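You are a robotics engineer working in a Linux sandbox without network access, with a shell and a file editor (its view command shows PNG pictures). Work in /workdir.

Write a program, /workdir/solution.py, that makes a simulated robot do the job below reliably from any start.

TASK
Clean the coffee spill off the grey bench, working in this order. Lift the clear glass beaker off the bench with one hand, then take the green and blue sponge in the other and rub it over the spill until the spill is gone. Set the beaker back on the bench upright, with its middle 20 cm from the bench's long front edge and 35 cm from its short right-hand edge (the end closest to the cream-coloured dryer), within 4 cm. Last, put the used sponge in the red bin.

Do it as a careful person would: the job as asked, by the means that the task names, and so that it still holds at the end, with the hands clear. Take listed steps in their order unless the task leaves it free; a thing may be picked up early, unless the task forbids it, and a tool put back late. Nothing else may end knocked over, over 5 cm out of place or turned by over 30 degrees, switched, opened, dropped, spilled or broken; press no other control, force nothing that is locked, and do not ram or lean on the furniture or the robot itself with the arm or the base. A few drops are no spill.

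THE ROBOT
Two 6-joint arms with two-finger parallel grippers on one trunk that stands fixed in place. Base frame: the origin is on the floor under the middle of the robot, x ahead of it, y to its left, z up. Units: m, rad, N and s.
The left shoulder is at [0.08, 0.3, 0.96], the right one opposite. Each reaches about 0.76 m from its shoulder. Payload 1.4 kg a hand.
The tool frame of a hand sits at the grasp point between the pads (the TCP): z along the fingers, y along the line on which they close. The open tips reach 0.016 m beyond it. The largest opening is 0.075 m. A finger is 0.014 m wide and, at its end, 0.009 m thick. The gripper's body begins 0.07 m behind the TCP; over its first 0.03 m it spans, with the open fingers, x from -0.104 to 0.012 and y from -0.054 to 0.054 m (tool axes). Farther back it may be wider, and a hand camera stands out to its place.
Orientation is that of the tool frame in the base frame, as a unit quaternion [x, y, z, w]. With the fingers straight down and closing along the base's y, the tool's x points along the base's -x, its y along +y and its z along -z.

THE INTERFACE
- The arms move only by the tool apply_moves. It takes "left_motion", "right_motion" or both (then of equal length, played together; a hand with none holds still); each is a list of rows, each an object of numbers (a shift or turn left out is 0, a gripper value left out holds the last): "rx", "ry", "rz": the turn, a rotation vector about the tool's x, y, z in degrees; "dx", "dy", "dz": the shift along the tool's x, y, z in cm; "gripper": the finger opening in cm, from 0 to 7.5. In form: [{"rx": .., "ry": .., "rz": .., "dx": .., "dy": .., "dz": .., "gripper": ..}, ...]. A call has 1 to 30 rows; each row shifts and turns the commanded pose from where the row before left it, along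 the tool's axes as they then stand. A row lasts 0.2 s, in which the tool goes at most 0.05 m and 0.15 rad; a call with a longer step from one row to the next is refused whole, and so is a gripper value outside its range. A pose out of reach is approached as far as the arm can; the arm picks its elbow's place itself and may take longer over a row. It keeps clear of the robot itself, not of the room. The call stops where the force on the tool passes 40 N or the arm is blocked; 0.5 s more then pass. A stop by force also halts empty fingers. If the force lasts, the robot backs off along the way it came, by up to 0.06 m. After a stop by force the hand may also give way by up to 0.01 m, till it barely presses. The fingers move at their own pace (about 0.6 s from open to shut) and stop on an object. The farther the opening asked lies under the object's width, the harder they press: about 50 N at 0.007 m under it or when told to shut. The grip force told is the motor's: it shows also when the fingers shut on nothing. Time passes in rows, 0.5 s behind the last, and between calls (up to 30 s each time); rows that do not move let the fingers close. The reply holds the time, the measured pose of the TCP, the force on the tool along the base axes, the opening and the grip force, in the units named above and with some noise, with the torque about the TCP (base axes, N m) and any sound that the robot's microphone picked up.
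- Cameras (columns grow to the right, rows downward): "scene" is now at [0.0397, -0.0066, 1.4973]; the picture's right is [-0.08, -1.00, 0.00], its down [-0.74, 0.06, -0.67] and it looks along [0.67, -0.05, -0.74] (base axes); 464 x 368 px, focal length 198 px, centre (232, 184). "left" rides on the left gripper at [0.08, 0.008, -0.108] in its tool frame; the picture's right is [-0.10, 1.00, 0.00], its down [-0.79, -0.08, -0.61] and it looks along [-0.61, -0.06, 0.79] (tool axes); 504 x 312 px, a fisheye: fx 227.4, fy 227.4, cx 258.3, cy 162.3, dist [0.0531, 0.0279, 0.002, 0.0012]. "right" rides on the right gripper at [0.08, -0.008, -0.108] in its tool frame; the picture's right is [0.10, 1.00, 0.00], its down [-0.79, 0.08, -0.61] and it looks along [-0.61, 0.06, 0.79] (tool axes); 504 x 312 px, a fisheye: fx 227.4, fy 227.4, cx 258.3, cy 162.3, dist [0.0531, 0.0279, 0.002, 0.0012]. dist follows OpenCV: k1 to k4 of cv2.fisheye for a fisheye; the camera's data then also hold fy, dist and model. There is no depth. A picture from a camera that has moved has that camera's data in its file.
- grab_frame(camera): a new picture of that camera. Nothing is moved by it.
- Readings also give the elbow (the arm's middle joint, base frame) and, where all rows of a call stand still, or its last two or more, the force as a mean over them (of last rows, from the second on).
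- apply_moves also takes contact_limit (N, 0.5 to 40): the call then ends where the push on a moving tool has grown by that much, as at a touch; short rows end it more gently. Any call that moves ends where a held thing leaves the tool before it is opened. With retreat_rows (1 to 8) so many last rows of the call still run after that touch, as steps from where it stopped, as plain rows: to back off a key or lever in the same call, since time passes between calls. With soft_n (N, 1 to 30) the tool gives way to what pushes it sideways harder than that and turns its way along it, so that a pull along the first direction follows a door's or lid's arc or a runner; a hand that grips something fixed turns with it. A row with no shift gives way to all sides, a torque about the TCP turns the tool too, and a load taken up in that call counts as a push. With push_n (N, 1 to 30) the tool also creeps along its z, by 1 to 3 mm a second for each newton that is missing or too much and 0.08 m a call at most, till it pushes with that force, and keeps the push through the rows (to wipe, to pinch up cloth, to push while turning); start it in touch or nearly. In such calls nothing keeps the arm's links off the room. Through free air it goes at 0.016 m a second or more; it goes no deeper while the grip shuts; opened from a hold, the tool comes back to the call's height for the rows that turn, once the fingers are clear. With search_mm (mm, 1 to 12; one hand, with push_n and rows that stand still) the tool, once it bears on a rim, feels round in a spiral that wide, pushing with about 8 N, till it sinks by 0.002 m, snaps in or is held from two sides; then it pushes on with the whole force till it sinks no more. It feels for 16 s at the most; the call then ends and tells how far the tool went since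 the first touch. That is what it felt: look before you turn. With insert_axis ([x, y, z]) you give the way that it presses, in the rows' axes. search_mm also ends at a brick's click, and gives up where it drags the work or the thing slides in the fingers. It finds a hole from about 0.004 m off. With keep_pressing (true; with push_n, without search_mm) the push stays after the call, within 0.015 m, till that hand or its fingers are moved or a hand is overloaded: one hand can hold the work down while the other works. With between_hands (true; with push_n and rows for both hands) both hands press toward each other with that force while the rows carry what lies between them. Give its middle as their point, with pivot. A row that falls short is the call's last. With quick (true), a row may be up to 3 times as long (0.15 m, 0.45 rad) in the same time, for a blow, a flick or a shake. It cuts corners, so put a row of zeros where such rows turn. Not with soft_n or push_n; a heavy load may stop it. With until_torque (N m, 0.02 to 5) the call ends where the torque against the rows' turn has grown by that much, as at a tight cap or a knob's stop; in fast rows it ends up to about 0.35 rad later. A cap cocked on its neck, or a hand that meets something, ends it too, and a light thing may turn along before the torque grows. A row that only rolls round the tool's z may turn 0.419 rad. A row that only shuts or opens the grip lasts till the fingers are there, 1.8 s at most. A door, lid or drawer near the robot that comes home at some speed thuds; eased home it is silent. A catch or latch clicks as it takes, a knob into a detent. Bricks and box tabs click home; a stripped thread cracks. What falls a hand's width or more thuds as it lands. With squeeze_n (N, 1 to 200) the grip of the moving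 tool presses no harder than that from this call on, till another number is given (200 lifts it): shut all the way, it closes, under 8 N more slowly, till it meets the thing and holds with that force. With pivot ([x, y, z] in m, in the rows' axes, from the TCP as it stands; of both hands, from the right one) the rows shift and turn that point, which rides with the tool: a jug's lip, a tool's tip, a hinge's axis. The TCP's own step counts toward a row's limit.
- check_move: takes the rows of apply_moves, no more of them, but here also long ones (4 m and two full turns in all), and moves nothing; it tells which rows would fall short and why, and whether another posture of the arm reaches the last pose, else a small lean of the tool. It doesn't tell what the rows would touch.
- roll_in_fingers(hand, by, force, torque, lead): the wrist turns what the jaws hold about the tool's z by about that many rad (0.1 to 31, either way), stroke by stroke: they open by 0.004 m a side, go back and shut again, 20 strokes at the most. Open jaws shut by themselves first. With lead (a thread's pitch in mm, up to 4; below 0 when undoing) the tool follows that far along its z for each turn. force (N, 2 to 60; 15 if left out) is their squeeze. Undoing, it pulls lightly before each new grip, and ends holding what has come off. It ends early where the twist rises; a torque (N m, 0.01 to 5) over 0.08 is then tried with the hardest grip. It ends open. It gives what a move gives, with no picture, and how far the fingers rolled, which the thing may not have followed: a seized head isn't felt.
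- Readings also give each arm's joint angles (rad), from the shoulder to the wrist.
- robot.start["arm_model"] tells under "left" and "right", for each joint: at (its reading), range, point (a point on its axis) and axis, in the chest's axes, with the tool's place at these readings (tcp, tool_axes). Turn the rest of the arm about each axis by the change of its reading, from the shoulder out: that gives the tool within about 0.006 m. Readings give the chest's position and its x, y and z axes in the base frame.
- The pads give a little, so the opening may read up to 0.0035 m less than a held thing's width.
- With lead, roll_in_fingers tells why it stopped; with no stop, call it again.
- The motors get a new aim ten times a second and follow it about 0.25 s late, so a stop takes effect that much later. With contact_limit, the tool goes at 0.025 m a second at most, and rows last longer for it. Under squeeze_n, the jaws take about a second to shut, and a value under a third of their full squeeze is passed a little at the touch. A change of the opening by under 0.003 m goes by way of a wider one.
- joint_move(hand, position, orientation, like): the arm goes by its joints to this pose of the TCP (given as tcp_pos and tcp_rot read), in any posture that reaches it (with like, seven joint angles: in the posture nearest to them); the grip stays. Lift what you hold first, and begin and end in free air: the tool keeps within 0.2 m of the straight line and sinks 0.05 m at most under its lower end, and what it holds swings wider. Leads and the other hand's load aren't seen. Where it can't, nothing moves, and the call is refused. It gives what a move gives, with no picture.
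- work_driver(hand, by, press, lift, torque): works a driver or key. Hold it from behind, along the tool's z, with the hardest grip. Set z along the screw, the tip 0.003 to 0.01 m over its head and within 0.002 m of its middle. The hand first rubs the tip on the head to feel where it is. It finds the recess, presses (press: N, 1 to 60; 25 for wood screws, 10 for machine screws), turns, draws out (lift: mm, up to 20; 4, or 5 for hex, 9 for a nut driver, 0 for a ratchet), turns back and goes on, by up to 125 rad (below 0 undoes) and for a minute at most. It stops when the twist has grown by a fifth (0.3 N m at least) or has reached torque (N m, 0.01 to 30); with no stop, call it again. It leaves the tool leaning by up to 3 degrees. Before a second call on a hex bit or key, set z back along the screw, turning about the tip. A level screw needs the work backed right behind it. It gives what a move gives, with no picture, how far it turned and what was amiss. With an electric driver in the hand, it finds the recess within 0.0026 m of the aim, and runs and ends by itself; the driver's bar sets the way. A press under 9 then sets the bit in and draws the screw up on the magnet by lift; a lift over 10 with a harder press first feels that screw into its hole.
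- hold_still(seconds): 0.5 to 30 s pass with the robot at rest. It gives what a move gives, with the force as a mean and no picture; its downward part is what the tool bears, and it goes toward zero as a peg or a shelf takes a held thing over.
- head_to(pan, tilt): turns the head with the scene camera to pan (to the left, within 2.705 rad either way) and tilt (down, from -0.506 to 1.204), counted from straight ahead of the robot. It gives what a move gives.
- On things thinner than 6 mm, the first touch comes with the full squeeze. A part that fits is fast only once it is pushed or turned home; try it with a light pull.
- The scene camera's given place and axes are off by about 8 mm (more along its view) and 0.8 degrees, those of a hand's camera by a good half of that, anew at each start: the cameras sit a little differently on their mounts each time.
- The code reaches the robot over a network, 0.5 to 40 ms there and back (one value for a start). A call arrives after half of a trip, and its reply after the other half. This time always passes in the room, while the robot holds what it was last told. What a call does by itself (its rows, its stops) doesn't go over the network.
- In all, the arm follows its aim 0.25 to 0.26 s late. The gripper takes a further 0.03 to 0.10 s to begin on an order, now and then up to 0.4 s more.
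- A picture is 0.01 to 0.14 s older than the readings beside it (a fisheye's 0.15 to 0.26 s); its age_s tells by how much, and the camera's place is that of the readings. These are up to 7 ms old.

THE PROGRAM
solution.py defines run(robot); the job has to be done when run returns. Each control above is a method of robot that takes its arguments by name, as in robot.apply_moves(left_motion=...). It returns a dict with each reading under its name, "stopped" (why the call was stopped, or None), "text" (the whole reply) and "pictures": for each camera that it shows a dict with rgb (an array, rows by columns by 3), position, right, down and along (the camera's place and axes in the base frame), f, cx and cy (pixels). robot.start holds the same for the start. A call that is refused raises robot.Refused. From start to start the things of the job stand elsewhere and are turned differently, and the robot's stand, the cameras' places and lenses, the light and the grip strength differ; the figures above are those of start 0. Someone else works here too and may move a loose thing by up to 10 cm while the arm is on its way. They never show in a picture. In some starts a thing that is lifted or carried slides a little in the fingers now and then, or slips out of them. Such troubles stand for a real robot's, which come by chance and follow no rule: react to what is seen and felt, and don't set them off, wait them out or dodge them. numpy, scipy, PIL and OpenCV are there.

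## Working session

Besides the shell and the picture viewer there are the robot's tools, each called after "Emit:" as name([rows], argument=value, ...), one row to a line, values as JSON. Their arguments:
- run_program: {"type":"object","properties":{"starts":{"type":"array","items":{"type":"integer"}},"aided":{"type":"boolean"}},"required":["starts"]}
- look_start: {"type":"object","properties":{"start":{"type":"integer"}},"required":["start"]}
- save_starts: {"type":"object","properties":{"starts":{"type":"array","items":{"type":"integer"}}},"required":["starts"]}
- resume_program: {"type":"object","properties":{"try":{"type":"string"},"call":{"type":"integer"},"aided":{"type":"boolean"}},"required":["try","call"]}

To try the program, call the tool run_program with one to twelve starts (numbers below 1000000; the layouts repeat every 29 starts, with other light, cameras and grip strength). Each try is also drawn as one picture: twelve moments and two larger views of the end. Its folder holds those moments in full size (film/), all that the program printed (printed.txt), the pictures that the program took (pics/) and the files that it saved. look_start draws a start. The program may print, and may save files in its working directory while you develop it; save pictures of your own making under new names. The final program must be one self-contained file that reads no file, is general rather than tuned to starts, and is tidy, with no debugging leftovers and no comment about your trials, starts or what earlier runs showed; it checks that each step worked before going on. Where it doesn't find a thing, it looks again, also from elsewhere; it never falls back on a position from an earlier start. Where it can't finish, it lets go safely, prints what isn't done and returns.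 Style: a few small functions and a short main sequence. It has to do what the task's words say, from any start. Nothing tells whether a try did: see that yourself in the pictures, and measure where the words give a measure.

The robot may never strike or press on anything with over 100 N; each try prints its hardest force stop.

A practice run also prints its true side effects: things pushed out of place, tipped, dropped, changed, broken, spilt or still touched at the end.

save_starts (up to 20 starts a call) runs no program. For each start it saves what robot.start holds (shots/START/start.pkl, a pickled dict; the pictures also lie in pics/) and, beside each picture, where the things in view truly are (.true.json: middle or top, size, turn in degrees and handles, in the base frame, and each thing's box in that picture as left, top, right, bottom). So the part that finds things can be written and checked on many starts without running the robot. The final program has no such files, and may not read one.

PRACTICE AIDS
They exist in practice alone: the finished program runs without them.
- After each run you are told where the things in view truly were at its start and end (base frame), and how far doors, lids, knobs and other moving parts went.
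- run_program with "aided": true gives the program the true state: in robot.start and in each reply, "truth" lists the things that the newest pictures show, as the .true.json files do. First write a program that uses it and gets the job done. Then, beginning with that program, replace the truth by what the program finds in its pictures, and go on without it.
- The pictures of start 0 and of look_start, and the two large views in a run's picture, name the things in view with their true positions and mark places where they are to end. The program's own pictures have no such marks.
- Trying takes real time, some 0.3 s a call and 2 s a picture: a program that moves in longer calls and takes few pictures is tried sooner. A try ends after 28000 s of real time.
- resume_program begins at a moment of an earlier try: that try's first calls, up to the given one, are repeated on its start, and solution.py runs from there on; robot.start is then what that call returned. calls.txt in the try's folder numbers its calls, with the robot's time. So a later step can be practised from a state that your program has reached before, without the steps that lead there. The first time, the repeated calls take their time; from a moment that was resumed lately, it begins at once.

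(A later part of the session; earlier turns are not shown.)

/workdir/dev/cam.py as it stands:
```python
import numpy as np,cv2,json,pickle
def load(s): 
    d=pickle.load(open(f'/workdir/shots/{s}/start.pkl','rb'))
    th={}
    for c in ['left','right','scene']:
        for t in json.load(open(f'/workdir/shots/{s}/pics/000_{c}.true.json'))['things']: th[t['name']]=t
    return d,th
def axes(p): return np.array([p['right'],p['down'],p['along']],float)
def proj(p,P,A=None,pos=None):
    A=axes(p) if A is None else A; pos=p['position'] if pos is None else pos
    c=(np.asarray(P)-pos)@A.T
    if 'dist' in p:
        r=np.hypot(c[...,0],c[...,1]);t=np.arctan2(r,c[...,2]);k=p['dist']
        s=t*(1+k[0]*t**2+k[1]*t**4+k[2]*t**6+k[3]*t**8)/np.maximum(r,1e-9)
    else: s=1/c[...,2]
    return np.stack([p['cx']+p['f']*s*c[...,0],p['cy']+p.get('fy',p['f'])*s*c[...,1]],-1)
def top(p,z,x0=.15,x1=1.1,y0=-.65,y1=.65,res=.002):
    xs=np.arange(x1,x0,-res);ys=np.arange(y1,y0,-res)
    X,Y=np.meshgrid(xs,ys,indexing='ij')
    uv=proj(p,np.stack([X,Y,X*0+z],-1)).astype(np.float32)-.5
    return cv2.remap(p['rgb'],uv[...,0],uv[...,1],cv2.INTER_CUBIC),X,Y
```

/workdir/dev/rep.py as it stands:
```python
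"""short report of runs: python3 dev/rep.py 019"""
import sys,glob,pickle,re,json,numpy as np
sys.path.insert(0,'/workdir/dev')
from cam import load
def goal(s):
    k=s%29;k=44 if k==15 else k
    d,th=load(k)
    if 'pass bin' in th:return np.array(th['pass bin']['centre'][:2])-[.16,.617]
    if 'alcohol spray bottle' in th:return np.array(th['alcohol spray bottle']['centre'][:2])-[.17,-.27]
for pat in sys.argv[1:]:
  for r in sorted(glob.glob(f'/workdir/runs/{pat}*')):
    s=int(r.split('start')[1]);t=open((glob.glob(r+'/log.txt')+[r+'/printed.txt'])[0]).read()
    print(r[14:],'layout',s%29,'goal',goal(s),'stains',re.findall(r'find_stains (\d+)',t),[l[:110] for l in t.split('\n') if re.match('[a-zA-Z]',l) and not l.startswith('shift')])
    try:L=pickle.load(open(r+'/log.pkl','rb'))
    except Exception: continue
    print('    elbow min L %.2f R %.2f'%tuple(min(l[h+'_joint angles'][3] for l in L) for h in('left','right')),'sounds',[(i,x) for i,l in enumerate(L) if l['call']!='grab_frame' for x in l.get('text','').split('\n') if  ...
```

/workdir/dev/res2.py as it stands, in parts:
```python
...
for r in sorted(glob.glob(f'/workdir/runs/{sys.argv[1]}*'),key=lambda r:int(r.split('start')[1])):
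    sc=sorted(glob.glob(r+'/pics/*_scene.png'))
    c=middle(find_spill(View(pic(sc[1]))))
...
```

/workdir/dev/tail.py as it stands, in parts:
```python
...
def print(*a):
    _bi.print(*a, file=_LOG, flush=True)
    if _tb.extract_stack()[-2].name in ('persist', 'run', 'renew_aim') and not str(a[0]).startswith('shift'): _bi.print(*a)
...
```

```bash
cd /workdir; ls -d runs/036*; python3 dev/rep.py 036 2>&1 | grep -v elbow; sed -i "s#^    sc=sorted(glob.glob(r+'/pics/\*_scene.png'))#&\n    if len(sc)<3: continue#" dev/res2.py; OMP_NUM_THREADS=1 python3 dev/res2.py 036 && echo ok
python3 - <<'E'
import numpy as np
R={14513:((.479,.018),(.48,-.002)),14514:((.475,-.04),(.48,-.052)),14516:((.582,-.192),(.58,-.202)),14517:((.576,.012),(.58,-.002)),14518:((.579,-.095),(.58,-.102)),14519:((.574,-.098),(.58,-.102)),14520:((.582,-.099),(.58,-.102)),20303:((.579,-.004),(.58,-.002)),20311:((.58,-.089),(.58,-.102)),20317:((.597,.018),(.58,-.002)),20325:((.593,.022),(.58,-.002))}
print({k:round(100*float(np.hypot(*np.subtract(*v))),1) for k,v in R.items()})
E
cat runs/03[456]*/printed.txt | sort | uniq -c; cmp solution.py runs/036_start20325/solution.py && echo same; grep -n "open(\|pickle\|import os\|print(" solution.py; grep -n "#" solution.py
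```

```text
runs/036_start14513
runs/036_start14514
runs/036_start14516
runs/036_start14517
runs/036_start14518
runs/036_start14519
runs/036_start14520
runs/036_start20303
runs/036_start20311
runs/036_start20317
runs/036_start20325
036_start14513 layout 13 goal [ 0.48  -0.002] stains [] ['wipe: the beaker has been moved']
036_start14514 layout 14 goal [ 0.48  -0.052] stains [] ['wipe: the beaker has been moved']
036_start14516 layout 16 goal [ 0.58  -0.202] stains [] []
036_start14517 layout 17 goal [0.58 0.  ] stains [] []
036_start14518 layout 18 goal [ 0.58  -0.102] stains [] []
036_start14519 layout 19 goal [ 0.58  -0.102] stains [] []
036_start14520 layout 20 goal [ 0.58  -0.102] stains [] ['set_beaker: the beaker stands off its mark']
036_start20303 layout 3 goal None stains [] []
036_start20311 layout 11 goal [ 0.58  -0.102] stains [] []
036_start20317 layout 17 goal [0.58 0.  ] stains [] []
036_start20325 layout 25 goal [0.58 0.  ] stains [] []
ok
{14513: 2.0, 14514: 1.3, 14516: 1.0, 14517: 1.5, 14518: 0.7, 14519: 0.7, 14520: 0.4, 20303: 0.2, 20311: 1.3, 20317: 2.6, 20325: 2.7}
      4 set_beaker: the beaker stands off its mark
      6 wipe: the beaker has been moved
same
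527:            print(refusal)
887:            print(f"{step.__name__}: {trouble}")
899:        print("Not done:", "; ".join(name for _, name in steps))
24:LIFT, HOLD_UP = 0.047, 0.07  # the glass is carried low, and held higher during the wiping
27:UNUSED_REACH = 0.02  # an almost straight arm is not steady
29:# Tool frame: the hand camera's place and line of sight, the outline of a finger as that camera sees it (y from the jaw's
30:# face), and points on the open fingers, the gripper's body, the wrist and the camera.
40:# The TCP looks from the lookout, looks again from the hover and then goes down to the point.
42:# What a hand holds: how the hand stood when it took it, its middle in the tool frame, and the bench's height for that hand.
50:# ---------------------------------------------------------------- geometry
108:# ---------------------------------------------------------------- seeing
249:    for colour in ("red", "deep red"):  # the bin's glow tints pale things beside it
316:        foot = np.maximum(foot, 0)  # glare may hide the foot
380:# ---------------------------------------------------------------- moving
397:        self.lean = np.zeros(3)  # turn from the hand as it is read to the hand as it is, with the arm pointing ahead
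455:        self.mounts = shifts @ view.axes @ self.axes  # places where the camera may truly sit, from its given one
608:# ---------------------------------------------------------------- planning
674:# ---------------------------------------------------------------- the job
684:        self.shift = np.zeros(4)  # from places in the scene camera's view to places that the hands work with
```

View /workdir/v/a.png

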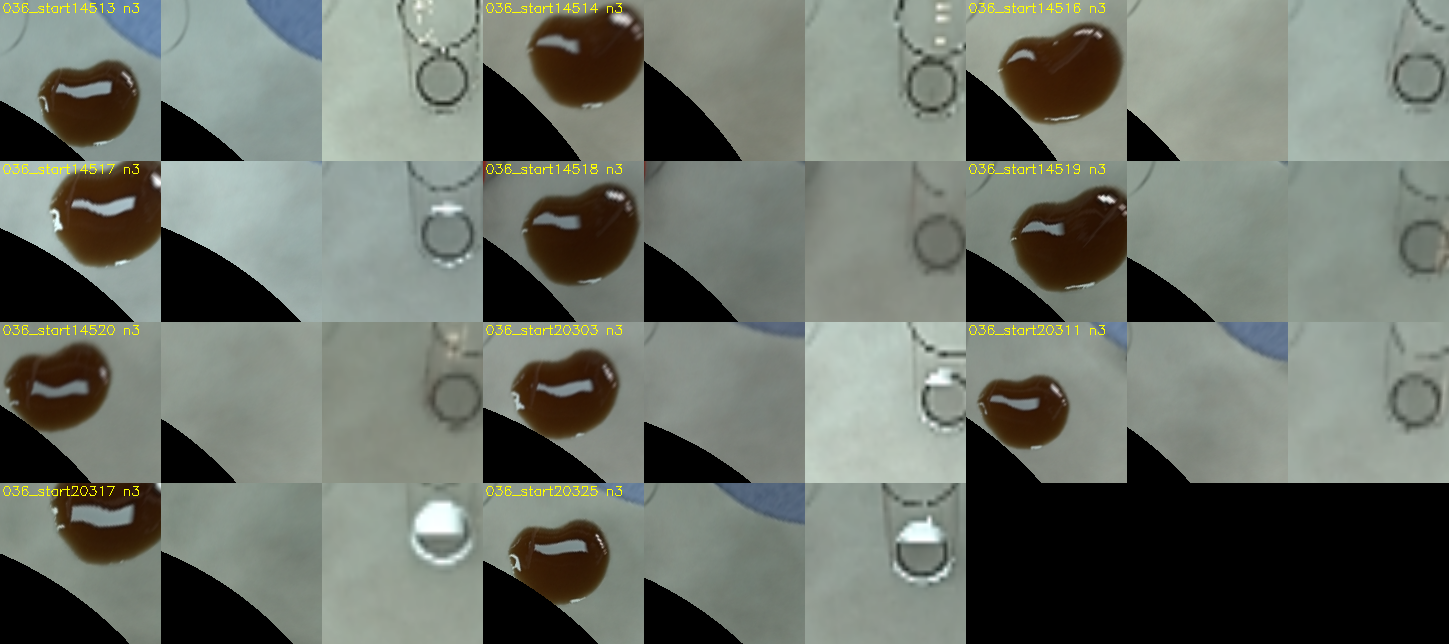

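View /workdir/runs/036_start20317/film.png

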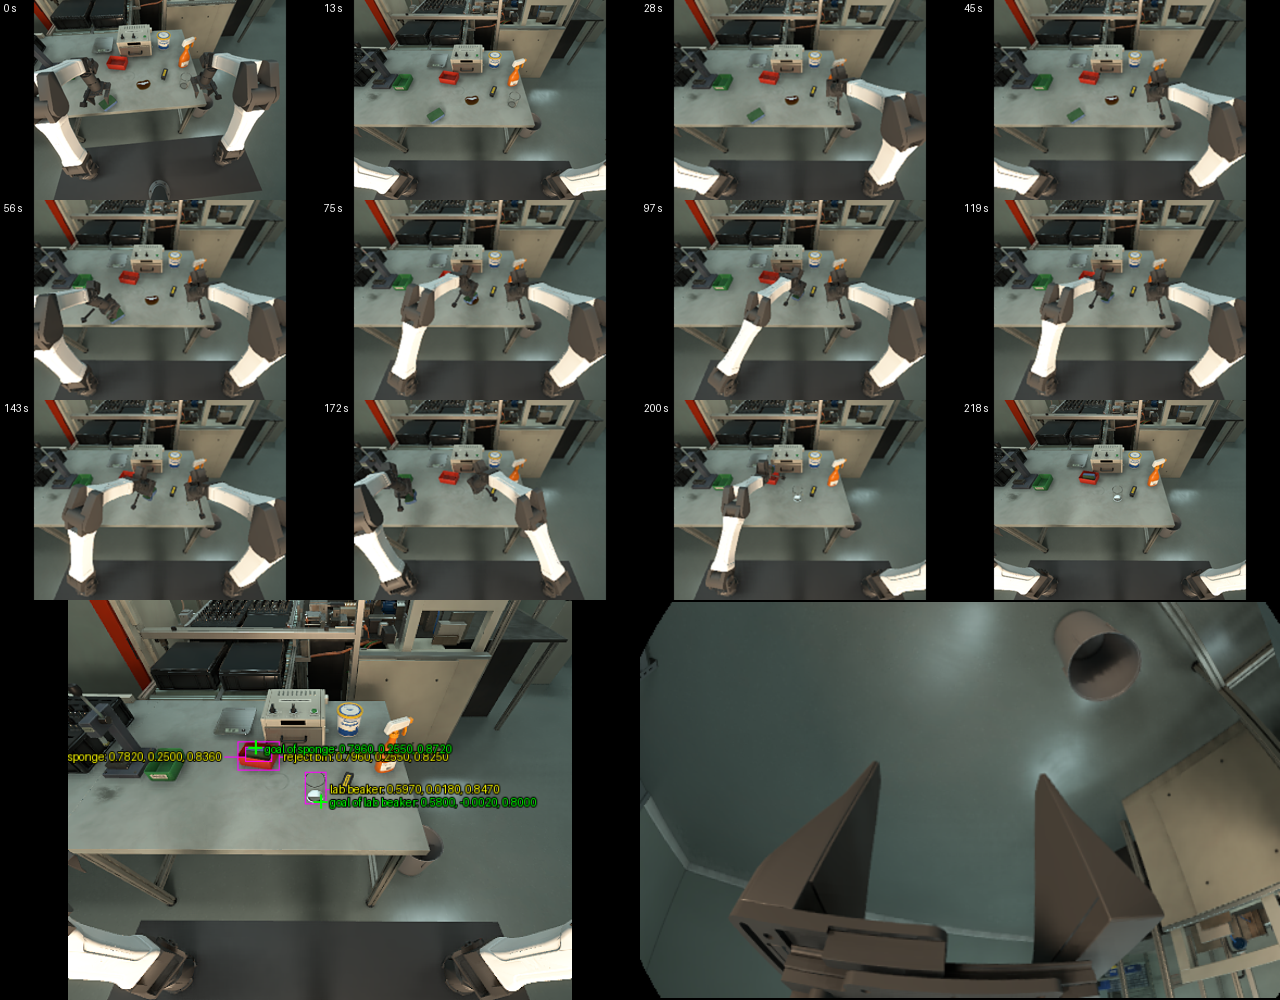

